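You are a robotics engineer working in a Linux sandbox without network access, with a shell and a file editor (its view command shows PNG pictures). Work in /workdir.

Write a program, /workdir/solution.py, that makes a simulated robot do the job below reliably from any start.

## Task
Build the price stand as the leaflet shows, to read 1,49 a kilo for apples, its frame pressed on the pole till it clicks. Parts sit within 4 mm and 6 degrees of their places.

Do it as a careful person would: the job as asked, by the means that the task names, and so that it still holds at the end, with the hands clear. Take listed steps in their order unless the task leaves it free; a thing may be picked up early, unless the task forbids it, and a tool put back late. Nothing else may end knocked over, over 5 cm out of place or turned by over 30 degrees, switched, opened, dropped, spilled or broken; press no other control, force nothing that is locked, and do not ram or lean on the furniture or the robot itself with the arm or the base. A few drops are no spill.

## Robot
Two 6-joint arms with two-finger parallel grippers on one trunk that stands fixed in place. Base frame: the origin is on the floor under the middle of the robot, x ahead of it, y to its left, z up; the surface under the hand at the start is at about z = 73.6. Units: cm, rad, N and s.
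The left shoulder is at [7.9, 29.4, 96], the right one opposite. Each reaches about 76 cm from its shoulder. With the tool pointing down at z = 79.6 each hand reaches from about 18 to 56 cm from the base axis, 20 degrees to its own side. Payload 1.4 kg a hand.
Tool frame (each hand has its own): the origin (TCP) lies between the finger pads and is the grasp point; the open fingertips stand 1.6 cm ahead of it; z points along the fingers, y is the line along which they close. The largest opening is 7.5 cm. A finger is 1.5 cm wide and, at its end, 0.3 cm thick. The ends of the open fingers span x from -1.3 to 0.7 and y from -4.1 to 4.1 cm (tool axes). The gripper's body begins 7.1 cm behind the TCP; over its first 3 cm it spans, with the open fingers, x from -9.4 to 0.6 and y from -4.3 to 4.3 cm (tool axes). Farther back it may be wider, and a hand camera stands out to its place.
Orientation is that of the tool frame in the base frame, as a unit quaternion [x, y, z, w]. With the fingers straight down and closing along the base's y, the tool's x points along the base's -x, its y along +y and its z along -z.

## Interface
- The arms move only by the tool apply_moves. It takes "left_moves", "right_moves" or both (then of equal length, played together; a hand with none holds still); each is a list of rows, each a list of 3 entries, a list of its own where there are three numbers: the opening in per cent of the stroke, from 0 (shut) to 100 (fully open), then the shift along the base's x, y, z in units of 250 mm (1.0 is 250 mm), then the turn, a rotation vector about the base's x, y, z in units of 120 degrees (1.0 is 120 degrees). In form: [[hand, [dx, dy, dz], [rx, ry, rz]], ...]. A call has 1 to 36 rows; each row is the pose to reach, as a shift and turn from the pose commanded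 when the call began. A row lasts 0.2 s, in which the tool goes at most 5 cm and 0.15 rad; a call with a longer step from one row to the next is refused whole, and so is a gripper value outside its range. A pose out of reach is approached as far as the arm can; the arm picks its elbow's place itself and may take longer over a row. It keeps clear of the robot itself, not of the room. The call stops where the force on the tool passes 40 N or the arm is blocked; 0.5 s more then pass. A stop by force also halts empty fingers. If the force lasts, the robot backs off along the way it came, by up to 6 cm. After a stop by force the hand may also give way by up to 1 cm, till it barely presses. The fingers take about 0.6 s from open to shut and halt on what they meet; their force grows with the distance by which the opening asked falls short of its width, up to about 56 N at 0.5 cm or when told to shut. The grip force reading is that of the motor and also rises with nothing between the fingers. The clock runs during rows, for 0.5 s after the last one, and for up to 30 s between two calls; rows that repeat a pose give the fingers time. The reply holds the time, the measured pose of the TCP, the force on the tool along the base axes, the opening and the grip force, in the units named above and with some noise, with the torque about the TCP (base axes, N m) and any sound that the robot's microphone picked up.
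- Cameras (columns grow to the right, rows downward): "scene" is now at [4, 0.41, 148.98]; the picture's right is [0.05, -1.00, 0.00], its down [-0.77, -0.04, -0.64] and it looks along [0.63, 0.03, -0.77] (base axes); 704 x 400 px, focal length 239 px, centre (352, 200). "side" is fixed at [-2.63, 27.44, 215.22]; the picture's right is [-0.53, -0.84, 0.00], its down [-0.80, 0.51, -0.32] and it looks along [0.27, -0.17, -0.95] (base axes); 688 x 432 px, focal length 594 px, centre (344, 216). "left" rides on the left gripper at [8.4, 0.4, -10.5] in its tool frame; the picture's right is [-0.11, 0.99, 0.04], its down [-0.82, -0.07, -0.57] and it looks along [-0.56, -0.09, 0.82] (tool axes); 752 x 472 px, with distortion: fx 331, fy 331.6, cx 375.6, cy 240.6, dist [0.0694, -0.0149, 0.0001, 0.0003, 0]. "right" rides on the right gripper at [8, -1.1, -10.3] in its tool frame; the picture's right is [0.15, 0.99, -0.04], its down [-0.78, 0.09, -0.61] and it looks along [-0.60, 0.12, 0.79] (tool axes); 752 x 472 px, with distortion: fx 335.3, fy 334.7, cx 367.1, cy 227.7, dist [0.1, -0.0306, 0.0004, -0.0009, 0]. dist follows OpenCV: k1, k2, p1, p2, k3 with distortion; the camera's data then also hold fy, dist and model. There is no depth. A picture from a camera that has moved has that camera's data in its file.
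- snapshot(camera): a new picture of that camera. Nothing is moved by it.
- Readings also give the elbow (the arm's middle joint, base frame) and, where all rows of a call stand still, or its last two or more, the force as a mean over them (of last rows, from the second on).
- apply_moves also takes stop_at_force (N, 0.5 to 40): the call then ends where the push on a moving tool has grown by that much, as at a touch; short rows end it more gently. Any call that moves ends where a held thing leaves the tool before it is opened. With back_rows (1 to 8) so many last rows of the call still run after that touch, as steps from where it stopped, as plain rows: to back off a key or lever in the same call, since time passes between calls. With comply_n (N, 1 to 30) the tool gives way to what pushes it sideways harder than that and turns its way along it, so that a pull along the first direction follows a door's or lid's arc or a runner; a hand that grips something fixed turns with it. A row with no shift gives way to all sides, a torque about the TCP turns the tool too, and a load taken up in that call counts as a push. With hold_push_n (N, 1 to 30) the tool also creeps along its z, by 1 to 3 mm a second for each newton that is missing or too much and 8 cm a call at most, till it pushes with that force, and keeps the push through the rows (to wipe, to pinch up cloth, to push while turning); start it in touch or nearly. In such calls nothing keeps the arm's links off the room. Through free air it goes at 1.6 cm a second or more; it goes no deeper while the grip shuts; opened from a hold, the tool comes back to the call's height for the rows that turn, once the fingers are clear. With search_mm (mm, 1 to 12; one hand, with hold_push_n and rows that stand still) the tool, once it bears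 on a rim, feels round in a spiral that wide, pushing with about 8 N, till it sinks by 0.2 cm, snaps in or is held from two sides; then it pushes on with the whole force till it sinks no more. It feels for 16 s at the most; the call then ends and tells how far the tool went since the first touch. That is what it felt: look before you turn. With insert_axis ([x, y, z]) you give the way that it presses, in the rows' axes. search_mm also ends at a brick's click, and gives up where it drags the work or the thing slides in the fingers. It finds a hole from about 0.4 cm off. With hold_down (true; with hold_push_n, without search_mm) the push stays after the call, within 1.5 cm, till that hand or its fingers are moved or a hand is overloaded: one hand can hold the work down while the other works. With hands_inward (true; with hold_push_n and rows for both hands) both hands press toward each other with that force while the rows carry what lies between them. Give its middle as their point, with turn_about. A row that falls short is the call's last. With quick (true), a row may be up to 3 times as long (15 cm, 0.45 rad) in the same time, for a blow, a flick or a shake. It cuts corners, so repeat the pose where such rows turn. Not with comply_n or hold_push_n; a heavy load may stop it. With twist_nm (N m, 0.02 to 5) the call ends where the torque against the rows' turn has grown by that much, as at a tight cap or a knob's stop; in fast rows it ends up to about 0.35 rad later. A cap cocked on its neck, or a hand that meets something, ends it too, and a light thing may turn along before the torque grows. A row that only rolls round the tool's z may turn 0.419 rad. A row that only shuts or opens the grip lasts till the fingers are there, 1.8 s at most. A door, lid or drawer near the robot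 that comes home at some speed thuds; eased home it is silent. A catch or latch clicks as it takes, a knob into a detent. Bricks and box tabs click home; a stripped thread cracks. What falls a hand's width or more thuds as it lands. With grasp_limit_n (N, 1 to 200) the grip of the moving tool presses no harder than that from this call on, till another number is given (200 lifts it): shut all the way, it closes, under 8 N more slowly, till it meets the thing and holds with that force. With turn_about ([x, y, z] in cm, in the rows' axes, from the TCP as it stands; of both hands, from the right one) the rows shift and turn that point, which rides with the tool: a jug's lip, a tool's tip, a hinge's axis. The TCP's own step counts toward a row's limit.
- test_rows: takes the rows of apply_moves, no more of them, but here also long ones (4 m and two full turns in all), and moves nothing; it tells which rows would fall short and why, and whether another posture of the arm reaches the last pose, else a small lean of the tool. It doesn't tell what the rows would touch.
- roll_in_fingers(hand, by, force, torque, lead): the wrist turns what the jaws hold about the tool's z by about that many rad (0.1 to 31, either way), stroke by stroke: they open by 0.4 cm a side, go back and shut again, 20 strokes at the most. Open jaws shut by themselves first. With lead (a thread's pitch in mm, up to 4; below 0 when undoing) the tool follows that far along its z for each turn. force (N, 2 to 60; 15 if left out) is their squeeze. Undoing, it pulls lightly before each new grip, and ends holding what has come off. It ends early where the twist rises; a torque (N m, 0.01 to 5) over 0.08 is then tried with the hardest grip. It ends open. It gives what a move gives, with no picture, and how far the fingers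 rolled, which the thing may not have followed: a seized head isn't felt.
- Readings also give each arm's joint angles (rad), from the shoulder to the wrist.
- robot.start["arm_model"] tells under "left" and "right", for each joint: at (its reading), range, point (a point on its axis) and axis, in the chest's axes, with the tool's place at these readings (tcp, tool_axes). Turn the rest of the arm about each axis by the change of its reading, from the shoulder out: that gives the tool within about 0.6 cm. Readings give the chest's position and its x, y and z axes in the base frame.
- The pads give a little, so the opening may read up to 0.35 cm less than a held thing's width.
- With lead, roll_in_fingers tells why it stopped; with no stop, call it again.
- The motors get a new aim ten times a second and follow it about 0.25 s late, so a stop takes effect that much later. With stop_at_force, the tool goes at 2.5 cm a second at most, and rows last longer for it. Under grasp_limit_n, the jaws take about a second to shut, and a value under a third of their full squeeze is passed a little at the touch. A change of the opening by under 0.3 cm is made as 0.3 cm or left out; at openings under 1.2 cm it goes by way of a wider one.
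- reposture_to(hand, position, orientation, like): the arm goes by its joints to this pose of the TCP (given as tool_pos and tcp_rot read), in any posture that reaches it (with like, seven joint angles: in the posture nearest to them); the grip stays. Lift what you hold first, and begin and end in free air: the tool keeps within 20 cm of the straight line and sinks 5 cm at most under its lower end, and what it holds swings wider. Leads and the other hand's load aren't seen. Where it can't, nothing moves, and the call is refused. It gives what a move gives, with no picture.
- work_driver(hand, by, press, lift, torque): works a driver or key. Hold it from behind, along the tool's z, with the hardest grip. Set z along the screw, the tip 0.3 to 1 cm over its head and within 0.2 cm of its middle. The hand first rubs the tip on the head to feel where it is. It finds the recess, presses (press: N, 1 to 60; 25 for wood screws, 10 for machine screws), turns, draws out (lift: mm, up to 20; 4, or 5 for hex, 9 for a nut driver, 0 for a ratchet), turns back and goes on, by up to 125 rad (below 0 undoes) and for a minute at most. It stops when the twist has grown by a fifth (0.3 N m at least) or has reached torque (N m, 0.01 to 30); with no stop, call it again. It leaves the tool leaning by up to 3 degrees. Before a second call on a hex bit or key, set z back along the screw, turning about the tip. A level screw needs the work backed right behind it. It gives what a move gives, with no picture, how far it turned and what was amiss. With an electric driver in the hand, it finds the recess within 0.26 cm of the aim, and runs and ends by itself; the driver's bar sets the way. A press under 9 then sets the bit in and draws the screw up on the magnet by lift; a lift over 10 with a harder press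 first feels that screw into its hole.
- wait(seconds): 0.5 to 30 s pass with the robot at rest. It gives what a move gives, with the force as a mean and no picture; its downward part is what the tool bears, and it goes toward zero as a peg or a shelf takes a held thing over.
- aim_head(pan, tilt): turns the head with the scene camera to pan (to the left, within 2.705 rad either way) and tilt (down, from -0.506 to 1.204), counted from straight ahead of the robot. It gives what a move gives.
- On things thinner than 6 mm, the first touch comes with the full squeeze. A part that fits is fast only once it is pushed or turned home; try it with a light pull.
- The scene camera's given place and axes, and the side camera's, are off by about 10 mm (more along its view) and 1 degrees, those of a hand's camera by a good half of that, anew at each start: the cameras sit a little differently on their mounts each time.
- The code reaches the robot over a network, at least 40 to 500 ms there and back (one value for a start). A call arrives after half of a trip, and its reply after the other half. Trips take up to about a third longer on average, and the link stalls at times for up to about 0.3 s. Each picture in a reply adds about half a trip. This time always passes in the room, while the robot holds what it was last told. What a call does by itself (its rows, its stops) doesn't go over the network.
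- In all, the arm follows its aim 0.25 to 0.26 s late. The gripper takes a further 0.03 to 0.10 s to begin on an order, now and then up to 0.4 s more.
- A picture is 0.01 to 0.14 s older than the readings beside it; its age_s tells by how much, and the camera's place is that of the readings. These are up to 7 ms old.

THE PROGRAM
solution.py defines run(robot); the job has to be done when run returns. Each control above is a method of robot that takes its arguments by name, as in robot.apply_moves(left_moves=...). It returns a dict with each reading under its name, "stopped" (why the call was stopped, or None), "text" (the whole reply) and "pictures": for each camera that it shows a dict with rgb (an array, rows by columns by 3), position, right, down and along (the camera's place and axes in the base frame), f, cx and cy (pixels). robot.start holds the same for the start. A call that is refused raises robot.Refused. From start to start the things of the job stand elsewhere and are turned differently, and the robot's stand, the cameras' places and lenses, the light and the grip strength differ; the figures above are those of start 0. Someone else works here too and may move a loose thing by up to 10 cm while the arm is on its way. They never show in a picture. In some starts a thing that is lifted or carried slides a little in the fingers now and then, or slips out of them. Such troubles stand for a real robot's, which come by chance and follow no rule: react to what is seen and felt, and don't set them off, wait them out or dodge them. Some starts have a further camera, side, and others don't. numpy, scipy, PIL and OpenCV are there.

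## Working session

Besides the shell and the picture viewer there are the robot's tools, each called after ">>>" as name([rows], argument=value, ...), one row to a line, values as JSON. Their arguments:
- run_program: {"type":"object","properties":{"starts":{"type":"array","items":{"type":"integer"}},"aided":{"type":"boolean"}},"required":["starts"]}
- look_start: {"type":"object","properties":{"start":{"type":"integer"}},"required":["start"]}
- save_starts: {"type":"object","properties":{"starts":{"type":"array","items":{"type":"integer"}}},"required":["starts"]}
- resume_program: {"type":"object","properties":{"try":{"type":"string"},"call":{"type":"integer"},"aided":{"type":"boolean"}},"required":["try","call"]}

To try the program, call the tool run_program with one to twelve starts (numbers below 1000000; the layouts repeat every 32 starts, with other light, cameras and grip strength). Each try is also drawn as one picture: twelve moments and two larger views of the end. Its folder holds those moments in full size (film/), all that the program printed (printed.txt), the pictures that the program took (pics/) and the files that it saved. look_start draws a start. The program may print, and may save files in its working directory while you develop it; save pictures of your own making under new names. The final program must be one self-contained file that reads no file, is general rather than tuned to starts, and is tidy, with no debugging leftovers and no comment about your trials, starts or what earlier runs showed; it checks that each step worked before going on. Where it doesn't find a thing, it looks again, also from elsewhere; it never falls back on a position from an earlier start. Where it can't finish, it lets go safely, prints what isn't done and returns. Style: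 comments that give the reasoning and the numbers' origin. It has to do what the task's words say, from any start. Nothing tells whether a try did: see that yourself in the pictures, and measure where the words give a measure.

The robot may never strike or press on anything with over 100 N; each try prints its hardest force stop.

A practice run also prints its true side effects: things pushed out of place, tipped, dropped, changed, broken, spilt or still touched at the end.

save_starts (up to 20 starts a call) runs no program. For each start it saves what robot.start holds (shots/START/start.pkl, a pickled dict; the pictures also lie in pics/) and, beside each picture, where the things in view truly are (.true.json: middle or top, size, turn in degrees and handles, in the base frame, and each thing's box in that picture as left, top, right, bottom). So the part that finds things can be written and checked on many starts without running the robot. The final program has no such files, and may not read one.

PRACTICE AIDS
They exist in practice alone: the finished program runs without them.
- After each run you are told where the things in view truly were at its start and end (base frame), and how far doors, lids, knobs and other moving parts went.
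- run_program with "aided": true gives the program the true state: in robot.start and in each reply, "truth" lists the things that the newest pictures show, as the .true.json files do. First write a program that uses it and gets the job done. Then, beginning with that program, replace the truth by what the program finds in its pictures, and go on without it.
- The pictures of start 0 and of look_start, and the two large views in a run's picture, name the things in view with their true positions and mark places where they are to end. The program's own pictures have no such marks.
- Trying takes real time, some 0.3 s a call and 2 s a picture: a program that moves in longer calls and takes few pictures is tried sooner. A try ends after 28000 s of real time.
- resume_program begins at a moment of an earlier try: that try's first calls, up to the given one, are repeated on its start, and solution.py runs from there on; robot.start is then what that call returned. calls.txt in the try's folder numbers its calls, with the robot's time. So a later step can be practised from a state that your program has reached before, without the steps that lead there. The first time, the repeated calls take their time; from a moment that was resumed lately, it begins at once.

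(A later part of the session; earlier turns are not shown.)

```bash
cd /workdir && cat src/c_vision.py
```

```text
# ------------------------------------------------------------- edge fitting

class Shape:
    """A rigid thing made of boxes (x0, x1, y0, y1, z0, z1, rounding), with
    points along the edges that the boxes really form together."""

    def __init__(self, boxes, scale=1.0, step=0.4):
        boxes = np.array(boxes, float) * scale
        self.lo, self.hi = boxes[:, 0:6:2], boxes[:, 1:6:2]
        eye, found = np.eye(3), []
        for k, (lo, hi) in enumerate(zip(self.lo, self.hi)):
            for a in range(3):
                b, c = (a + 1) % 3, (a + 2) % 3
                length = hi[a] - lo[a]
                # Long edges are sampled thinly, so that short ones count too.
                n = int(np.ceil(min(length / step, 2.2 * np.sqrt(length / step))))
                for sb, sc in ((-1, -1), (-1, 1), (1, -1), (1, 1)):
                    u = np.tile((1 + sb * eye[b] + sc * eye[c]) / 2, (n, 1))
                    u[:, a] = (np.arange(n) + 0.5) / n
                    found.append(np.c_[np.full(n, k), u,
                                       np.tile(np.r_[eye[a], sb * eye[b], sc * eye[c]], (n, 1))])
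        found = np.vstack(found)
        k, u = found[:, 0].astype(int), found[:, 1:4]
        points = self.lo[k] + u * (self.hi[k] - self.lo[k])
        n1, n2 = found[:, 7:10], found[:, 10:13]
        # An outer edge has solid in one of the four quadrants round it only.
        keep = ~np.any([self.holds(points + 0.02 * (i * n1 + j * n2))
                        for i, j in ((1, 1), (1, -1), (-1, 1))], axis=0)
        self.box, self.u = k[keep], u[keep]
        self.points, self.tangents = points[keep], found[keep, 4:7]
        self.n1, self.n2, self.round = n1[keep], n2[keep], boxes[k[keep], 6]
        self.middle = (self.lo.min(0) + self.hi.max(0)) / 2

    def holds(self, points):
        p = points[:, None]
        return np.any(np.all((p > self.lo) & (p < self.hi), axis=2), axis=1)

    def hides(self, eye, points, margin=0.0):
        """Which of the points lie behind the boxes, seen from the eye."""
        ray = points - eye
        ray = np.where(np.abs(ray) < 1e-9, 1e-9, ray)[:, None]
        a, b = (self.lo - margin - eye) / ray, (self.hi + margin - eye) / ray
        enter, leave = np.minimum(a, b).max(2), np.maximum(a, b).min(2)
        return np.any((enter < leave) & (enter < 1) & (leave > 0), axis=1)

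    def edges(self, eye):
        """Visible edge points, their tangents, weights and numbers. An outline
        lies where the line of sight grazes the rounding; a crease between two
        visible faces is fainter and counts less."""
        sight = eye - self.points
        sight /= norm(sight, axis=1)[:, None]
        f1, f2 = np.sum(sight * self.n1, 1), np.sum(sight * self.n2, 1)
        outline = (f1 > 0) != (f2 > 0)
        both = self.n1 + self.n2
        out = np.abs(f2)[:, None] * self.n1 + np.abs(f1)[:, None] * self.n2
        out = np.where(outline[:, None], out, both)
        out /= np.maximum(norm(out, axis=1), 1e-9)[:, None]
        points = self.points + self.round[:, None] * (out - both)
        i = np.flatnonzero(outline | (np.minimum(f1, f2) > 0.12))
        i = i[~self.hides(eye, self.points[i] + 0.01 * both[i])]
        weight = np.where(outline[i], 1.0, np.where(self.round[i] > 0.1, 0.1, 0.5))
        return points[i], self.tangents[i], weight, i


class Outline:
    """Polylines in space that are always in plain view."""

    def __init__(self, lines, step=0.15):
        parts = []
        for line in lines:
            for a, b in zip(line, line[1:]):
                n = int(np.clip(norm(b - a) / step, 2, 14))
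                t = (np.arange(n)[:, None] + 1) / (n + 1)
                parts.append(np.c_[a + t * (b - a), np.tile(unit(b - a), (n, 1))])
        self.points, self.tangents = np.hsplit(np.vstack(parts), 2)
        self.middle = self.points.mean(0)

    def hides(self, eye, points, margin=0.0):
        return np.zeros(len(points), bool)

    def edges(self, eye):
        return self.points, self.tangents, np.ones(len(self.points)), np.arange(len(self.points))


class Solid:
    """The convex hull of some corners; it only hides things."""

    def __init__(self, corners):
        self.planes = ConvexHull(corners).equations

    def hides(self, eye, points, margin=0.0):
        outside, closing = self.planes @ np.r_[eye, 1] - margin, (eye - points) @ self.planes[:, :3].T
        t = outside / np.where(np.abs(closing) < 1e-9, 1e-9, closing)
        return np.where(closing > -1e-9, t, 0).max(1).clip(0) < np.where(closing > -1e-9, 1, t).min(1).clip(None, 1)


class Balls:
    """Balls (x, y, z, radius); they only hide things."""

    def __init__(self, balls):
        self.balls = np.asarray(balls, float)

    def hides(self, eye, points, margin=0.0):
        ray, to = points - eye, self.balls[:, :3] - eye
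        t = np.clip(ray @ to.T / np.sum(ray ** 2, axis=1)[:, None], 0, 1)
        return np.any(norm(t[..., None] * ray[:, None] - to, axis=2) < self.balls[:, 3] + margin, axis=1)


class View:
    """A picture freed of distortion, with its gradients."""

    def __init__(self, picture):
        self.focal = vec(picture["f"], picture.get("fy", picture["f"]))
        self.centre = vec(picture["cx"], picture["cy"])
        self.rgb = np.ascontiguousarray(picture["rgb"])
        self.height, self.width = self.rgb.shape[:2]
        self.free = np.zeros((self.height, self.width), np.uint8)
        self.free[3:-3, 3:-3] = 1
        if "dist" in picture:
            K = np.eye(3)
            K[[0, 1], [0, 1]], K[:2, 2] = self.focal, self.centre
            maps = cv2.initUndistortRectifyMap(K, np.asarray(picture["dist"], float), None, K,
                                               (self.width, self.height), cv2.CV_32FC1)
            self.rgb = cv2.remap(self.rgb, *maps, cv2.INTER_CUBIC, borderMode=cv2.BORDER_REPLICATE)
            self.free = cv2.remap(self.free, *maps, cv2.INTER_NEAREST)
        # Gradients are taken relative to the local brightness, so that edges on
        # dark parts count, whatever the exposure.
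        image = cv2.GaussianBlur(self.rgb.astype(np.float32), (0, 0), 0.6)
        level = cv2.GaussianBlur(image.mean(2), (0, 0), 5)[..., None] + 0.25 * image.mean()
        self.gx = cv2.Sobel(image, cv2.CV_32F, 1, 0) / (8 * level)
        self.gy = cv2.Sobel(image, cv2.CV_32F, 0, 1) / (8 * level)
        self.maps = {}

    def project(self, points):
        """Pixels of points given in the camera's axes."""
        return points[..., :2] / np.maximum(points[..., 2:], 0.5) * self.focal + self.centre

    def rays(self, pixels):
        flat = (np.asarray(pixels, float) - self.centre) / self.focal
        return np.concatenate([flat, np.ones_like(flat[..., :1])], axis=-1)

    def usable(self, pixels):
        x = np.clip(np.round(pixels[..., 0]), 0, self.width - 1).astype(int)
        y = np.clip(np.round(pixels[..., 1]), 0, self.height - 1).astype(int)
        return self.free[y, x] > 0

    def sample(self, image, pixels):
        pixels = pixels.astype(np.float32)
        return cv2.remap(image, pixels[..., 0], pixels[..., 1], cv2.INTER_LINEAR)

    def profile(self, pixels, normals, reach):
        """Edge strength along each normal, in half pixels out to the reach."""
        steps = np.arange(-2 * reach - 1, 2 * reach + 2) / 2
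        along = np.c_[-normals[:, 1], normals[:, 0]]
        line = pixels[:, None] + steps[None, :, None] * normals[:, None]
        gx, gy = (sum(self.sample(g, line + k * along[:, None]) for k in (-1.5, 0, 1.5)) / 3
                  for g in (self.gx, self.gy))
        nx, ny = normals[:, 0, None, None], normals[:, 1, None, None]
        across, askew = norm(gx * nx + gy * ny, axis=2), norm(gy * nx - gx * ny, axis=2)
        return steps, np.maximum(across - askew, 0) * self.usable(line)

    def edge_maps(self, spread):
        """For 12 directions, how well an edge within `spread` px matches."""
        if spread not in self.maps:
            gx, gy = (cv2.GaussianBlur(g, (0, 0), 0.8) for g in (self.gx, self.gy))
            xx, xy, yy = (gx * gx).sum(2), (gx * gy).sum(2), (gy * gy).sum(2)
            size, angle = np.sqrt(xx + yy), np.arctan2(2 * xy, xx - yy) / 2
            good = size ** 2 / (size ** 2 + (2 * EDGE) ** 2) * self.free
            maps = []
            for k in range(12):
                m = good * np.exp(-(wrap(angle - k * np.pi / 12, np.pi) / 0.25) ** 2)
                m = cv2.dilate(m.astype(np.float32), np.ones((spread | 1, spread | 1), np.uint8))
                m = cv2.GaussianBlur(m, (0, 0), spread / 2)
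                maps.append(np.where(self.free > 0, m, 0.2).astype(np.float32))
            self.maps[spread] = np.stack(maps)
        return self.maps[spread]


EDGE = 0.025    # relative gradient of a faint but real edge; grain stays under half of it


class Fit:
    """Least squares over the poses of cameras and things. Edges seen in the
    pictures and soft ties between poses (what the readings say) pull on them."""

    def __init__(self):
        self.poses = {"base": np.eye(4)}
        self.views, self.bodies, self.ties, self.blocks = {}, {}, [], []
        self.found = {}

    def add_view(self, name, view, M):
        self.views[name], self.poses[name] = view, M

    def add_body(self, name, shape, M, on=None, views=None):
        """A thing to look for. With `on` it rides rigidly on that other pose."""
        self.bodies[name] = (shape, on or name, inv(self.poses[on]) @ M if on else np.eye(4), views)
        if not on:
            self.poses[name] = M

    def add_block(self, shape, M, margin, on="base", views=None):
        """A thing that only hides others."""
        self.blocks.append((shape, on, inv(self.poses[on]) @ M, margin, views))

    def tie(self, a, b, sigma, relative=None, at=None):
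        """Holds b near its pose relative to a: sigma is three lengths and three
        angles, in b's axes or in those of the pose `at` that rides on b."""
        relative = inv(self.poses[a]) @ self.poses[b] if relative is None else relative
        weight = np.diag(1 / np.asarray(sigma, float))
        self.ties.append((a, b, inv(relative), weight if at is None else weight @ adjoint(inv(at))))

    def place(self, name):
        if name in self.bodies:
            return self.poses[self.bodies[name][1]] @ self.bodies[name][2]
        return self.poses[name]

    def visible(self, v, name, M=None):
        """Edge points of a body in a view: in its carrier's and the camera's
        axes, pixels, normals, weights and numbers."""
        view, camera = self.views[v], self.poses[v]
        shape, _, offset, _ = self.bodies[name]
        M = self.place(name) if M is None else M
        points, tangents, weight, index = shape.edges(apply(inv(M), camera[:3, 3]))
        seen = inv(camera) @ M
        local = apply(seen, points)
        pixels = view.project(local)
        step = view.project(local + 0.05 * tangents @ seen[:3, :3].T) - pixels
        length = norm(step, axis=1)
        # An edge that points almost at the camera has no direction in the picture.
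        keep = view.usable(pixels) & (local[:, 2] > 2) & (length * local[:, 2] > 0.0125 * view.focal[0])
        others = [(b[0], self.place(n), 0.04) for n, b in self.bodies.items()
                  if n != name and (b[3] is None or v in b[3])]
        others += [(b[0], self.poses[b[1]] @ b[2], b[3]) for b in self.blocks if b[4] is None or v in b[4]]
        for other, at, margin in others:
            i = np.flatnonzero(keep)
            into = inv(at)
            keep[i] = ~other.hides(apply(into, camera[:3, 3]), apply(into @ M, points[i]), margin)
        normals = np.c_[-step[:, 1], step[:, 0]] / np.maximum(length, 1e-9)[:, None]
        return [x[keep] for x in (apply(offset, points), local, pixels, normals, weight, index)]

    def rate(self, name, poses, spread=3):
        """How well a body's edges match at each of many poses that show it from
        much the same side as its present one."""
        shape, _, offset, views = self.bodies[name]
        hits, total = np.zeros(len(poses)), 8
        for v in views or self.views:
            view = self.views[v]
            points, _, _, _, weight, index = self.visible(v, name)
            every = len(points) // 120 + 1
            points, weight, index = apply(inv(offset), points[::every]), weight[::every], index[::every]
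            seen = inv(self.poses[v]) @ poses
            pixels = view.project(apply(seen, points))
            step = view.project(apply(seen, points + 0.05 * shape.tangents[index])) - pixels
            k = np.round(np.arctan2(step[..., 0], -step[..., 1]) * 12 / np.pi).astype(int) % 12
            x, y = np.moveaxis(np.clip(pixels + 0.5, 0, [view.width - 1, view.height - 1]).astype(int), -1, 0)
            hits, total = hits + view.edge_maps(spread)[k, y, x] @ weight, total + weight.sum()
        return hits / total

    def match(self, reach):
        """Pairs each visible edge point with the likeliest edge on its normal."""
        self.found = {}
        for v, view in self.views.items():
            for name, (_, _, _, views) in self.bodies.items():
                if views is not None and v not in views:
                    continue
                points, _, pixels, normals, weight, index = self.visible(v, name)
                if not len(points):
                    continue
                steps, s = view.profile(pixels, normals, reach)
                peak = (s[:, 1:-1] >= s[:, :-2]) & (s[:, 1:-1] > s[:, 2:]) & (s[:, 1:-1] > 0.4 * EDGE)
                good = s[:, 1:-1] / (s[:, 1:-1] + 2 * EDGE)
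                k = np.argmax(peak * good * np.exp(-(steps[1:-1] / reach) ** 2), axis=1)
                i = np.arange(len(k))
                a, b, c = s[i, k], s[i, k + 1], s[i, k + 2]
                offset = steps[k + 1] + np.clip((a - c) / np.minimum(a - 2 * b + c, -1e-9), -1, 1) / 4
                strength = peak[i, k] * b ** 2 / (b ** 2 + EDGE ** 2)
                self.found[v, name] = dict(points=points, normals=normals, weight=weight, index=index,
                                           target=pixels + offset[:, None] * normals,
                                           strength=strength, miss=-offset)

    def solve(self, reaches=(6, 4, 3, 2, 2)):
        names = [n for n in self.poses if n != "base"]
        slot = {n: slice(6 * i, 6 * i + 6) for i, n in enumerate(names)}
        for reach in reaches:
            self.match(reach)
            for soft in (reach / 2, reach / 3, reach / 4):
                H, g = 1e-6 * np.eye(6 * len(names)), np.zeros(6 * len(names))
                for residual, jacobians in self.terms(soft):
                    jacobians = [(slot[n], J) for n, J in jacobians if n in slot]
                    for i, Ji in jacobians:
                        g[i] += Ji.T @ residual
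                        for j, Jj in jacobians:
                            H[i, j] += Ji.T @ Jj
                step = -np.linalg.solve(H, g)
                for n in names:
                    self.poses[n] = self.poses[n] @ untwist(step[slot[n]])
        return self

    def terms(self, soft):
        for a, b, back, weight in self.ties:
            relative = inv(self.poses[a]) @ self.poses[b]
            yield weight @ twist(back @ relative), [(b, weight), (a, -weight @ adjoint(inv(relative)))]
        for (v, name), m in self.found.items():
            view, carrier = self.views[v], self.bodies[name][1]
            seen = inv(self.poses[v]) @ self.poses[carrier]
            local = apply(seen, m["points"])
            m["miss"] = np.sum((view.project(local) - m["target"]) * m["normals"], axis=1)
            # Neighbouring points err alike, so each counts as if 1 px uncertain.
            w = np.sqrt(m["weight"] * m["strength"]) / (1 + (m["miss"] / (1.5 * soft)) ** 2)
            z = np.maximum(local[:, 2:], 0.5)
            d = m["normals"] * view.focal / z
            d = np.c_[d, -np.sum(d * local[:, :2], axis=1) / z[:, 0]] * w[:, None]
            e = d @ seen[:3, :3]
            yield w * m["miss"], [(v, -np.c_[d, np.cross(local, d)]),
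                                  (carrier, np.c_[e, np.cross(m["points"], e)])]

    def quality(self, name=None, view=None):
        """Share of the visible edge points that have an edge within about a
        pixel, and their weighted number."""
        ms = [m for (v, n), m in self.found.items() if name in (None, n) and view in (None, v)]
        total = sum(m["weight"].sum() for m in ms)
        hits = sum(np.sum(m["weight"] * m["strength"] * np.exp(-m["miss"] ** 2)) for m in ms)
        return hits / max(total, 8), total


def search(fit, v, names, doubt, rng, best):
    """Coarse search for the camera's true pose. It is swung at random round what
    it sees, each such try is slid across the picture, and the slide becomes a turn."""
    view, camera, hits = fit.views[v], fit.poses[v], []
    seen = [fit.visible(v, n) for n in names]
    local, normals, weight = (np.concatenate([s[k] for s in seen]) for k in (1, 3, 4))
    if len(local) < 8:
        return []
    every, reach = len(local) // 150 + 1, int(10 + 40 * doubt)
    local, normals, weight = local[::every], normals[::every], weight[::every]
    k = np.round(np.arctan2(normals[:, 1], normals[:, 0]) * 12 / np.pi).astype(int) % 12
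    maps, slides, middle = view.edge_maps(5), np.arange(-reach, reach + 1, 2), local.mean(0)
    for size in np.linspace(0, 1.3, int(20 + 80 * doubt)) ** 0.5:
        x = size * doubt * rng.normal(size=4)
        change = shift(*0.7 * x[3] * unit(middle)) @ turn(0.04 * x[:3], middle)
        pixels = view.project(apply(inv(change), local))
        # A turn of the camera moves the picture's rim farther than its middle.
        gain = 1 + view.rays(pixels)[:, :2] ** 2
        x = np.clip(pixels[:, :1] + gain[:, :1] * slides + 0.5, 0, view.width - 1).astype(int)
        y = np.clip(pixels[:, 1:] + gain[:, 1:] * slides + 0.5, 0, view.height - 1).astype(int)
        score = np.tensordot(weight / weight.sum(), maps[k[:, None, None], y[:, :, None], x[:, None, :]], 1)
        score -= 0.05 * (slides[:, None] ** 2 + slides ** 2) / reach ** 2
        i, j = np.unravel_index(score.argmax(), score.shape)
        hits.append((score[i, j], camera @ change @ turn([slides[i] / view.focal[1], -slides[j] / view.focal[0], 0])))
    return [M for _, M in sorted(hits, key=lambda hit: -hit[0])[:best]]


def best_of(fit, starts, reaches=(6, 4, 3, 2), names=(None,)):
    """Solves the fit from several sets of first guesses and keeps the best: each
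    named thing counts alike, with the matches that it has beyond chance."""
    origin, results = dict(fit.poses), []
    for guess in starts:
        fit.poses = {**origin, **guess}
        fit.solve(reaches)
        strain = sum(r @ r for (r, _), _ in zip(fit.terms(1), fit.ties))
        results.append(([fit.quality(n) for n in names], strain, fit.poses))
    qualities, strains, poses = zip(*results)
    share, count = np.transpose(qualities)
    matches = (share - 0.3) * count / (count.max(1, keepdims=True) + 8)
    fit.poses = poses[np.argmax(matches.mean(0) - 0.003 * np.array(strains))]
    return fit.solve((2, 2))
```

```bash
cd /workdir && cat src/d_world.py
```

```text
# ---------------------------------------------------------------- the things
# Boxes (x0, x1, y0, y1, z0, z1, rounding), measured by fitting them to close
# pictures. All parts share one scale, which is found at each start. A part's
# origin is the middle of its bottom; its front looks along -y.

def block(x, y, z0, z1, rounding=0.03, at=(0, 0)):
    return [[at[0] - x, at[0] + x, at[1] - y, at[1] + y, z0, z1, rounding]]


def ring(outer, inner, z0, z1, at=(0, 0)):
    (X, Y), (x, y) = outer, inner
    return [b for s in (-1, 1) for b in block((X - x) / 2, Y, z0, z1, at=(at[0] + s * (X + x) / 2, at[1]))
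            + block(x, (Y - y) / 2, z0, z1, at=(at[0], at[1] + s * (Y + y) / 2))]


def frame_boxes():
    """Socket, floor, back wall, middle wall, front lip, then the posts."""
    boxes = [[-9.45, 9.45, *b] for b in ([-1.08, 1.1, 2, 2.75], [0.65, 0.94, 2.75, 7.4],
                                         [-0.26, 0.16, 2.75, 6.63], [-1.08, -0.77, 2.75, 3.3])]
    for x in (-4.6, 0, 4.6):
        boxes += [[x - 0.245, x + 0.245, -0.77, -0.26, 2.75, 5.82], [x - 0.55, x + 0.55, -1.08, -0.77, 3.3, 5.82]]
    for s in (-1, 1):
        boxes += [[*sorted([s * 9.45, s * inner]), *b] for inner, b in (
            (9.05, [0.16, 0.65, 2.75, 7.4]), (9.0, [-0.77, -0.26, 2.75, 5.82]), (8.65, [-1.08, -0.77, 3.3, 5.82]))]
    return ring((1.09, 1.09), (0.535, 0.535), 0, 2) + [b + [0.04] for b in boxes]


SLOTS = [(x, y) for y in (-4, 4) for x in (-7.2, 0, 7.2)]
POLE_HOLDER, CARD_HOLDER, PEG = (11.3, 0), (-3, 4.25), (-3, -3.57)
PLATES = ("foot", "board", "rack")
BOXES = {
    "foot": block(6.5, 6.5, 0, 0.8, 0.37) + ring((1.297, 1.297), (0.735, 0.735), 0.8, 3.19),
    "pole": block(0.7, 0.7, 0, 7, 0.05) + block(0.5, 0.5, 7, 8.6, 0.1),
    "frame": frame_boxes(),
    "tile": block(2, 0.2, 0, 5.8),
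    "card": block(9, 0.2, 0, 12.5),
    "board": block(13.5, 6, 0, 1, 0.17) + ring((9.75, 0.78), (9.25, 0.3), 1, 3.35, CARD_HOLDER)
    + ring((1.6, 1.6), (0.85, 0.85), 1, 3, POLE_HOLDER) + block(0.5, 0.5, 1, 2.6, at=PEG),
    "rack": block(10.5, 6, 0, 1, 0.18) + [b for at in SLOTS for b in ring((2.65, 0.77), (2.18, 0.32), 1, 2.8, at)],
    "leaflet": block(21, 0.2, 0, 28) + [[-20.1, 20.1, -0.25, 0, z - 0.05, z + 0.05, 0] for z in (0.9, 12.9, 25)]
    + [[x - 0.05, x + 0.05, -0.25, 0, 0.9, 25, 0] for x in np.linspace(-20.1, 20.1, 5)],     # its printed lines
}
# Fewer and fuller boxes, for keeping clear.
HULLS = {
    **BOXES,
    "foot": BOXES["foot"][:1] + block(1.3, 1.3, 0.8, 3.2),
    "frame": block(1.09, 1.09, 0, 2) + block(9.45, 1.09, 2, 5.82) + block(9.45, 0.6, 5.82, 7.4, at=(0, 0.34)),
    "board": BOXES["board"][:1] + BOXES["board"][-1:] + block(9.75, 0.78, 1, 3.35, at=CARD_HOLDER)
    + block(1.6, 1.6, 1, 3, at=POLE_HOLDER),
    "rack": BOXES["rack"][:1] + [b for at in SLOTS for b in block(2.65, 0.77, 1, 2.8, at=at)],
    "leaflet": block(21.5, 7, 0, 28.5, at=(0, 6.3)),
}
# The robot's own platform, the mast of its head and the feet of its arms.
TRUNK = [[-12, 16.7, -45, 45, 60, 89.5], [-9, 3, -5, 5, 89, 160], [2, 10, 26, 34, 89, 97], [2, 10, -34, -26, 89, 97]]


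class Joint:
    """Where a part belongs: its seat on its parent, that deep under the rim.

    The fits have half a millimetre of play, less than the arms can hit. So a part
    finds the opening by touch, on a `way` of x, y, height over the rim, share of
    the tilt about its corner, and yaw. The way overshoots by some millimetres,
    which the soft arm takes up."""

    def __init__(self, parent, seat, depth, way, corner=0, tilt=(0, 0)):
        self.parent, self.seat, self.depth = parent, seat, depth
        self.way, self.corner, self.tilt = way, vec(corner, 0, 0), vec(*tilt, 0)

    def poses(self, scale):
        """The way as poses in the seat's axes."""
        return [shift(x, y, z + self.depth * scale) @ turn(share * self.tilt + yaw * UP, scale * self.corner)
                for x, y, z, share, yaw in self.way]


def pocket(x):
    """A tile comes tilted and off to one side, slides down along the middle wall
    till its low corner is in, is drawn sideways against the post and set upright."""
    return Joint("frame", (x, -0.515, 2.75), 3.07, corner=-2, tilt=(0.04, -0.2), way=[
        (0.75, -0.3, 1.3, 1, -0.04), (0.75, -0.3, -0.15, 1, -0.04), (0.75, 0.6, -0.25, 1, -0.04),
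        (0.6, 0.6, -0.65, 1, -0.04), (-0.7, 0.6, -0.7, 1, -0.04), (-0.7, 0.6, -0.65, 0.65, 0.04),
        (-0.4, 0.4, -1.2, 0, 0.02), (0, 0.1, -1.6, 0, 0)])


# A square peg rubs round on the rim, ever wider and harder, till it drops in.
SPIRAL = [(0, 0, 0.6, 0, 0), (0, 0, -0.25, 0, 0),
          *[(r * np.cos(15 * np.pi * r), r * np.sin(15 * np.pi * r), -0.1 - r, 0, 0) for r in np.linspace(0.2, 0.6, 19)],
          (0, 0, -0.7, 0, 0), (0, 0, -1.2, 0, 0)]
# In the leaflet's order.
JOINTS = {
    "foot": Joint("table", (0, 0, 0), 0, [(0, 0, 1.5, 0, 0)]),
    "pole": Joint("foot", (0, 0, 0.8), 2.39, SPIRAL),
    "frame": Joint("pole", (0, 0, 7), 1.6, SPIRAL),
    "tile one": pocket(-6.9), "tile four": pocket(-2.3), "tile nine": pocket(2.3), "tile kilo": pocket(6.9),
    # The card comes up against the tiles' backs, then slides down along the back wall.
    "card": Joint("frame", (0, 0.405, 2.75), 4.65, corner=9, tilt=(0, 0.085), way=[
        (-0.8, 0.15, 1.8, 1, 0), (-0.8, 0.15, -0.2, 1, 0), (-0.8, -0.8, -0.3, 1, 0), (-0.8, -0.8, -0.9, 1, 0),
        (-0.8, 0.6, -0.95, 1, 0), (-0.8, 0.6, -1.4, 1, 0), (0.7, 0.5, -1.45, 1, 0), (0.5, 0.3, -1.8, 0, 0),
        (0, 0, -2.2, 0, 0)]),
}


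def kind_of(name):
    return name.split()[0]


class World:
    """Where the things are believed to be, and the room that they leave."""

    def __init__(self, scale, table, poses=(), rests=()):
        self.scale, self.table = scale, table
        self.shapes = {kind: Shape(boxes, self.size(kind)) for kind, boxes in BOXES.items()}
        self.poses = dict(poses)
        self.rests = dict(rests)    # name: (what it rests on, how loosely, its seat there if it has one)

    def size(self, name):
        return 1 if name == "leaflet" else self.scale

    def shape(self, name):
        return self.shapes[kind_of(name)]

    def at(self, x, y, z):
        """A shift given in the parts' nominal measures."""
        return shift(x * self.scale, y * self.scale, z * self.scale)

    def level(self, M):
        """The nearest pose that stands flat on the table."""
        return shift(*M[:2, 3], self.table) @ rz(yaw_of(M))

    def hull(self, name):
        return np.array(HULLS[kind_of(name)])[:, :6] * self.size(name)

    def middle(self, name):
        return apply(self.poses[name], self.shape(name).middle)

    def over(self, name, points):
        """Which of the points are over a thing's plate."""
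        return np.all(abs(apply(inv(self.poses[name]), points)[..., :2]) < self.hull(name)[0, [1, 3]], axis=-1)

    def ground(self, points):
        """The height of the table, or of the plate, under each point."""
        return self.table + sum(self.over(n, points) * self.hull(n)[0, 5] for n in PLATES if n in self.poses)

    def move(self, name, M):
        """Puts a thing elsewhere, with all that rests on it."""
        for other, (parent, _, _) in self.rests.items():
            if parent == name and other in self.poses:
                self.move(other, M @ inv(self.poses[name]) @ self.poses[other])
        self.poses[name] = M

    def update(self, poses):
        for name in sorted(poses, key=lambda n: -len(self.family(n))):
            self.move(name, poses[name])

    def settle(self, name, M):
        """Notes a thing as resting loosely where it was found."""
        self.move(name, M)
        if name in PLATES or name == "leaflet":
            self.rests[name] = ("table", ON_TABLE if name in PLATES else LYING, None)
            return
        plate = next((n for n in PLATES if n in self.poses and self.over(n, self.middle(name))), "table")
        self.rests[name] = (plate, STANDING if M[2, 2] > 0.9 else LYING, None)

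    def family(self, name):
        """A thing and all that rests on it."""
        return [name] + [n for other, rest in self.rests.items() if rest[0] == name for n in self.family(other)]

    def company(self, name):
        """All that rests, directly or not, on the same thing as this one."""
        parent = self.rests[name][0]
        return self.company(parent) if parent in self.poses else self.family(name)

    def balls(self, name, M=np.eye(4), radius=0.2):
        """Small balls along the edges of a thing's hull."""
        points = []
        for box in self.hull(name):
            lo, hi = box[0::2] + radius, np.maximum(box[1::2] - radius, box[0::2] + radius)
            axes = [np.linspace(a, b, int(np.ceil((b - a) / 2.5 - 0.1)) + 1) for a, b in zip(lo, hi)]
            points += list(np.transpose(grid(*axes)))
        return placed(M, np.c_[points, np.full(len(points), radius)])

    def room(self, balls, without=(), only=None, table=True):
        """The least gap between the balls and the things, for each set of balls."""
        names = [n for n in only or self.poses if n not in without]
        boxes = [(self.poses[n], box) for n in names for box in self.hull(n)]
        gap = np.full(balls.shape[:-1], 9.0)
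        if only is None:
            boxes += [(np.eye(4), np.array(box)) for box in TRUNK]
            if table:
                gap = np.minimum(gap, balls[..., 2] - balls[..., 3] - self.table)
        points, radii, gap = balls[..., :3].reshape(-1, 3), balls[..., 3].ravel(), gap.ravel()
        for M, box in boxes:
            beyond = np.abs(apply(inv(M @ shift(*(box[0::2] + box[1::2]) / 2)), points)) - (box[1::2] - box[0::2]) / 2
            outside = np.maximum(beyond, 0)
            gap = np.minimum(gap, np.sqrt(np.einsum("ij,ij->i", outside, outside)) - radii)
        return gap.reshape(balls.shape[:-1]).min(-1)


def gap_between(a, b):
    """The least gap between two sets of balls."""
    squares = (np.sum(a[..., :3] ** 2, -1)[..., :, None] + np.sum(b[..., :3] ** 2, -1)[..., None, :]
               - 2 * a[..., :3] @ np.swapaxes(b[..., :3], -1, -2))
    return (np.sqrt(np.maximum(squares, 0)) - a[..., :, None, 3] - b[..., None, :, 3]).min((-1, -2))


def arm_gap(a, b):
    """The room between two arms' balls. The robot itself halts when links or
    hand bodies come within 4 cm of each other."""
    return np.minimum(gap_between(a, b), gap_between(a[..., :16, :], b[..., :16, :]) - 3.5)


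def find_route(start, goal, room, rng):
    """Corners of a way in joint space on which `room` stays at 2 cm, or near the
    ends at what it is there. Corners are drawn round the two ends and between
    them, mostly with the shoulder drawn back, which lifts the hand."""
    reach = vec(40, 40, 35, 25, 20, 12)     # cm that a rad of each joint moves the hand
    ends = np.minimum(room(np.array([start, goal])) - 0.25, 2)

    def length(a, b):
        return norm((b - a) * reach, axis=-1)

    def free(a, b):
        for step in (12, 1.5):
            path = np.linspace(a, b, int(length(a, b) / step) + 3)[1:-1]
            need = np.minimum(ends[0] + 0.1 * length(start, path), ends[1] + 0.1 * length(path, goal))
            if np.any(room(path) < np.minimum(need, 2)):
                return False
        return True

    if free(start, goal):
        return [goal]
    middles = start + rng.choice([0, 0, 0.25, 0.5, 0.75, 1, 1], (1000, 1)) * (goal - start)
    spread = rng.uniform(0.2, 1.6, (1000, 1)) * (rng.normal(size=(1000, 6)) * [0.25, 0.2, 0.3, 0.3, 0.25, 0.3]
                                                 - [0, 0.3, 0, 0, 0, 0])
    corners = np.clip(middles + spread, LOWEST + 0.1, HIGHEST - 0.1)
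    corners = corners[room(corners) > 2.5]
    trees = [[start]], [[goal]]
    for corner in sorted(corners, key=lambda q: length(start, q) + length(q, goal))[::2]:
        ways = []
        for tree in trees:
            nearest = sorted(tree[1:], key=lambda way: length(way[-1], corner) + 10 * len(way))[:1]
            way = next((way + [corner] for way in tree[:1] + nearest if free(way[-1], corner)), None)
            if way:
                tree.append(way)
                ways.append(way)
        if len(ways) == 2:
            return ways[0][1:] + ways[1][-2::-1]
    return None
```

```bash
cd /workdir && cat src/e_rig.py
```

```text
# ------------------------------------------------------- moving and looking
# How loosely a thing rests: standard deviations of three shifts and three turns.

ON_TABLE = (0.4, 0.4, 0.03, 0.003, 0.003, 0.03)
STANDING = (0.15, 0.15, 0.02, 0.04, 0.02, 0.04)
LYING = (0.4, 0.4, 0.4, 0.05, 0.05, 0.05)
# Between the pads, in the tool's axes: a part can only slide and turn along them.
GRIPPED = (0.3, 0.04, 0.3, 0.012, 0.06, 0.012)
HEAD_READING = vec(1, 1, 1.5, 0.02, 0.02, 0.02)
TABLE = 73.6    # the nominal height; the robot may stand 1 cm higher or lower
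# Shares of matching edge points. A right fit gives 0.6 to 0.9, clutter about 0.2,
# and a fit that has slipped by one edge up to 0.45.
SURE, FOUND = 0.62, 0.48
# The finger's outline that faces the hand camera: x, thickness behind the pad, z.
FINGER_LINE = np.array([[0.92, 1.99, -5.08], [0.76, 0.62, -1.4], [0.55, 0.26, 1.53], [0.55, 0, 1.53],
                        [-0.53, 0, 1.57], [-1.8, 0, 0.15], [-4.14, 0, -3.5]])
HAND_CORNERS = np.transpose(grid([-9.4, 0.8], [-6.2, 6.2], [-10, -6.6]))
# Swung outward, the arms hide nothing of the table from the head.
PARKED = {"left": vec(0.85, 0, 1.6, 1.2, 0, 0), "right": vec(-0.85, 0, 1.6, 1.2, 0, 0)}


class Rig:
    """Both arms, the cameras and what they have found out about the things."""

    def __init__(self, robot):
        self.robot = robot
        self.left, self.right = self.arms = Arm(robot, "left"), Arm(robot, "right")
        self.left.other, self.right.other = self.right, self.left
        self.rng = np.random.default_rng(0)
        self.world = World(1.0, TABLE)
        self.head, self.head_error = None, np.eye(4)    # its camera as read, and the true one in those axes

    def place(self, name):
        """A thing's pose; a held one goes with its hand."""
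        for arm in self.arms:
            if arm.held:
                self.world.move(arm.held, arm.tool @ arm.in_hand)
        return self.world.poses.get(name)

    def room(self, arm, q, width=None, without=(), alone=False):
        """The least gap round the arm at these joint angles, with what it holds
        or else with an empty hand of that width. `alone` leaves the other arm out."""
        self.place(None)
        if width is None:
            # A heavy part sways and sags, so it gets a millimetre more for each newton.
            load = self.world.balls(arm.held, arm.in_hand) + [0, 0, 0, 0.15 * arm.load] if arm.held else ()
            balls, without = arm.balls(q, max(arm.width, arm.opening), load), (arm.held, *without)
        else:
            balls = arm.balls(q, width)
        gap = self.world.room(balls, without)
        gap = np.minimum(gap, gap_between(balls[..., :2, :], balls[..., 9:, :]) + 1)
        if not alone:
            other = arm.other
            gap = np.minimum(gap, arm_gap(balls, other.balls(other.q, other.width)))
        return gap

    def strain(self, arm, tools, widths, without=(), alone=True):
        """The cost of each tool pose: it grows as slack and room run out."""
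        q, slack = arm.joints(tools)
        cost, near = np.full(slack.shape, np.inf), slack > 0
        if near.any():
            room = self.room(arm, q[near], np.broadcast_to(widths, slack.shape)[near], without, alone)
            cost[near] = np.where(room > 0.1, 2 / (0.5 + slack[near]) + 0.4 / np.maximum(room, 0.1), np.inf)
        return cost

    def go(self, arm, goal):
        """Takes an arm to these joint angles on a free way."""
        route = find_route(arm.q, goal, lambda q: self.room(arm, q), self.rng)
        if route is None:
            raise Trouble(f"no free way for the {arm.side} arm")
        arm.travel(route)

    def park(self, arm):
        if np.abs(arm.q - PARKED[arm.side]).max() > 0.2:
            self.go(arm, PARKED[arm.side])

    def hiders(self, arm, own):
        """The arm's parts as (shape, pose, margin), for its own camera or another."""
        fingers = [Solid(piece * [1, s, 1]) for piece in finger_corners(arm.width) for s in (1, -1)]
        parts = [(finger, arm.tool, 0.07 if own else 0.25) for finger in fingers] + [(Solid(HAND_CORNERS), arm.tool, 0.2)]
        return parts if own else parts + [(Balls(arm.balls(arm.q, arm.width)[:16]), np.eye(4), 0.3)]

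    def face(self, arm, points, merit, distances, without=(), busy=None):
        """Takes the hand's camera to where it sees the points, if it can. `merit`
        rates the directions from the points to the camera. The other arm is left
        room to go on to the joint angles `busy`."""
        middle, other = np.mean(points, axis=0), arm.other
        azimuth, elevation, distance = grid(np.arange(24) * np.pi / 12, rad([8, 20, 32, 45, 60, 75]), distances)
        eyes = shift(*middle) @ rz(azimuth) @ ry(-elevation) @ shift(distance, 0, 0) @ ry(-np.pi / 2)
        # The fingers fill one half of the picture, so aim 17 degrees off its middle.
        tools = eyes[:, None] @ rz(np.arange(12) * np.pi / 6) @ rx(-0.29) @ inv(arm.mount)
        q, slack = arm.joints(tools)
        self.place(None)
        hiders = self.hiders(other, False) + [
            (self.world.shape(n), M, 0) for n, M in self.world.poses.items() if n not in without]
        score = np.full(slack.shape, -np.inf)
        for i in np.flatnonzero(slack.max(1) > 1):
            eye = eyes[i, :3, 3]
            hidden = np.any([s.hides(apply(inv(M), eye), apply(inv(M), points), m) for s, M, m in hiders], axis=0)
            score[i] = merit(unit(eye - middle)) - 2 * hidden.mean() - 0.01 * distance[i]
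        x, y, z = np.moveaxis(apply(inv(tools @ arm.mount), points), -1, 0)
        score -= 2 * np.mean((abs(x) > z) | (y < -0.62 * z) | (y > 0.05 * z), axis=-1)    # out of the free half
        score = np.where(slack > 1, score - 0.05 * norm(q - arm.q, axis=-1), -np.inf).ravel()
        q = q.reshape(-1, 6)[np.argsort(-score)[:np.isfinite(score).sum()]]
        q = q[arm_gap(arm.balls(q, arm.width), other.balls(other.q if busy is None else busy, STROKE)) > 3]
        for goal in q[self.room(arm, q) > 3][:12:2] if len(q) else ():
            route = find_route(arm.q, goal, lambda q: self.room(arm, q), self.rng)
            if route:
                arm.travel(route)
                return True
        return False

    def calibrate(self, arm):
        """The camera's given place in the hand is about 0.5 cm off. Its own
        fingers show the true one, which is what grasping needs. Of two pictures
        with different backgrounds, the one that matches better is taken."""
        line, results = FINGER_LINE + [0, arm.width / 2, 0], []
        for view in (View(self.robot.start["pictures"][arm.side]), arm.snapshot()):
            fit = Fit()
            fit.add_view("camera", view, arm.given_mount)
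            fit.tie("base", "camera", (0.4, 0.4, 0.7, 0.01, 0.01, 0.01))
            fit.add_body("fingers", Outline([line, line * [1, -1, 1]]), np.eye(4), on="base")
            best_of(fit, [{"camera": shift(x, y, z) @ arm.given_mount} for z in (-1.2, 0, 1.2)
                          for x, y in ((0, 0), (0.5, 0), (-0.5, 0), (0, 0.5), (0, -0.5))], (16, 8, 4, 2))
            results.append((fit.quality()[0], fit.poses["camera"]))
        quality, arm.mount = max(results, key=lambda result: result[0])
        self.note("calibrated", [r[0] for r in results], twist(inv(results[0][1]) @ results[1][1]))
        if quality < FOUND:
            raise Trouble(f"the {arm.side} camera doesn't show its fingers")

    def scene(self, names, views, without=(), margin=0.3):
        """A fit of the cameras and the named things, tied as they rest. The other
        things only hide."""
        world, fit = self.world, Fit()
        self.place(None)
        fit.views = views
        if "scene" in views:
            fit.poses["scene"] = self.head @ self.head_error
            fit.tie("base", "scene", HEAD_READING, self.head)
        for arm in self.arms:
            fit.poses[arm.side] = arm.camera
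            fit.tie("base", arm.side, arm.doubt * READING, at=inv(arm.mount))
            for own, seen_by in ((True, arm), (False, arm.other)):
                for shape, M, spare in self.hiders(arm, own):
                    fit.add_block(shape, M, spare, arm.side, [seen_by.side])
        for name, M in world.poses.items():
            if name in names:
                fit.add_body(name, world.shape(name), M)
            elif name not in without:
                fit.add_block(world.shape(name), M, margin)
        for name in names:
            parent, sigma, seat = world.rests[name]
            arm = next((arm for arm in self.arms if arm.side == parent), None)
            if arm:
                fit.tie(parent, name, GRIPPED, inv(arm.mount) @ arm.squared(), at=inv(arm.in_hand))
            elif parent in names:
                fit.tie(parent, name, sigma, seat)
            else:
                fit.tie("base", name, sigma, world.level(world.poses[name]) if sigma is ON_TABLE else None)
        return fit

    def locate(self, fit, arm, doubt):
        """Finds a hand's camera by the things in its own picture and, if the other
        hand looks on, by what that sees of the part in its fingers."""
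        v, other, views = arm.side, arm.other.side, fit.views
        marks, riders = [n for n in fit.bodies if n != arm.held], [n for n in (v, arm.held) if n in fit.poses]

        def moved(changes):
            return [{n: change @ fit.poses[n] for n in riders} for change in changes]

        if marks:
            found = [fit.poses[v]] + search(fit, v, marks, doubt, self.rng, int(2 + 5 * doubt))
            fit.views = {v: views[v]}
            best_of(fit, moved(found @ inv(fit.poses[v])), (7, 4, 3), marks)
            fit.views = views
        if len(riders) == len(views) == 2 and doubt > 0.5:
            # The other camera tells the part's direction well, but not its distance.
            middle, eye = apply(fit.poses[arm.held], self.world.shape(arm.held).middle), fit.poses[other]
            seen = [middle] + [apply(eye @ inv(M), middle) for M in search(fit, other, [arm.held], doubt, self.rng, 1)]
            best_of(fit, moved(shift(*spot - middle + depth * unit(spot - eye[:3, 3]))
                               for spot in seen for depth in np.linspace(-1.8, 1.8, 7)), (6, 3), fit.bodies)

    def look(self, arms, names, focus=()):
        """Fits new pictures from these hands and learns from them where the
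        tools and the named things are. Those in focus may have slid a little.
        Each of them has to match, and so has each picture as a whole; if that
        isn't sure, the search is made again more widely."""
        views, results = {arm.side: arm.snapshot() for arm in arms}, []
        for more in (0, 0.8):
            fit = self.scene(names, views)
            for arm in sorted(arms, key=lambda arm: bool(arm.held)):
                self.locate(fit, arm, arm.doubt + more)
            fit.solve((5, 3, 2))
            for name in focus:
                best_of(fit, [{}] + [{name: M} for M in self.alternatives(fit, name, 3, 1 + more)], (3, 2), [name])
            shares = [fit.quality(name) for name in focus] + [fit.quality(view=v) for v in views]
            results.append((min([share for share, count in shares if count > 10], default=0), fit))
            if results[-1][0] > SURE:
                break
        share, fit = max(results, key=lambda result: result[0])
        self.last, self.shares = fit, [round(float(r[0]), 2) for r in results]
        if share < FOUND:
            raise Trouble(f"the {' and the '.join(focus or names)} can't be seen where expected")
        for arm in self.arms:
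            arm.error = inv(forward(arm.side, arm.q)) @ fit.poses[arm.side] @ inv(arm.mount)
            if arm in arms and (len(arms) == 2 or names != [arm.held]):
                arm.checked = forward(arm.side, arm.q)
            if arm.held in names:
                arm.in_hand = inv(arm.tool) @ fit.poses[arm.held]
        self.world.update({name: fit.poses[name] for name in names})

    def alternatives(self, fit, name, count, spread=1):
        """Other likely poses of a thing within the play of its rest. Thin parts
        have pairs of close edges, between which a local fit can slip."""
        _, _, _, weight = next(tie for tie in fit.ties if tie[1] == name)
        steps = self.rng.normal(size=(1500, 6)) * self.rng.uniform(0.3, 2.5 * spread, (1500, 1)) @ np.linalg.inv(weight).T
        poses = fit.poses[name] @ pose(Rotation.from_rotvec(steps[:, 3:]).as_matrix(), steps[:, :3])
        corners = self.world.balls(name)[:, :3]
        chosen = [fit.poses[name]]
        for M in poses[np.argsort(-fit.rate(name, poses))[:60]]:
            if len(chosen) <= count and norm(apply(np.array(chosen), corners) - apply(M, corners), axis=2).max(1).min() > 0.3:
                chosen.append(M)
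        return chosen[1:]
```

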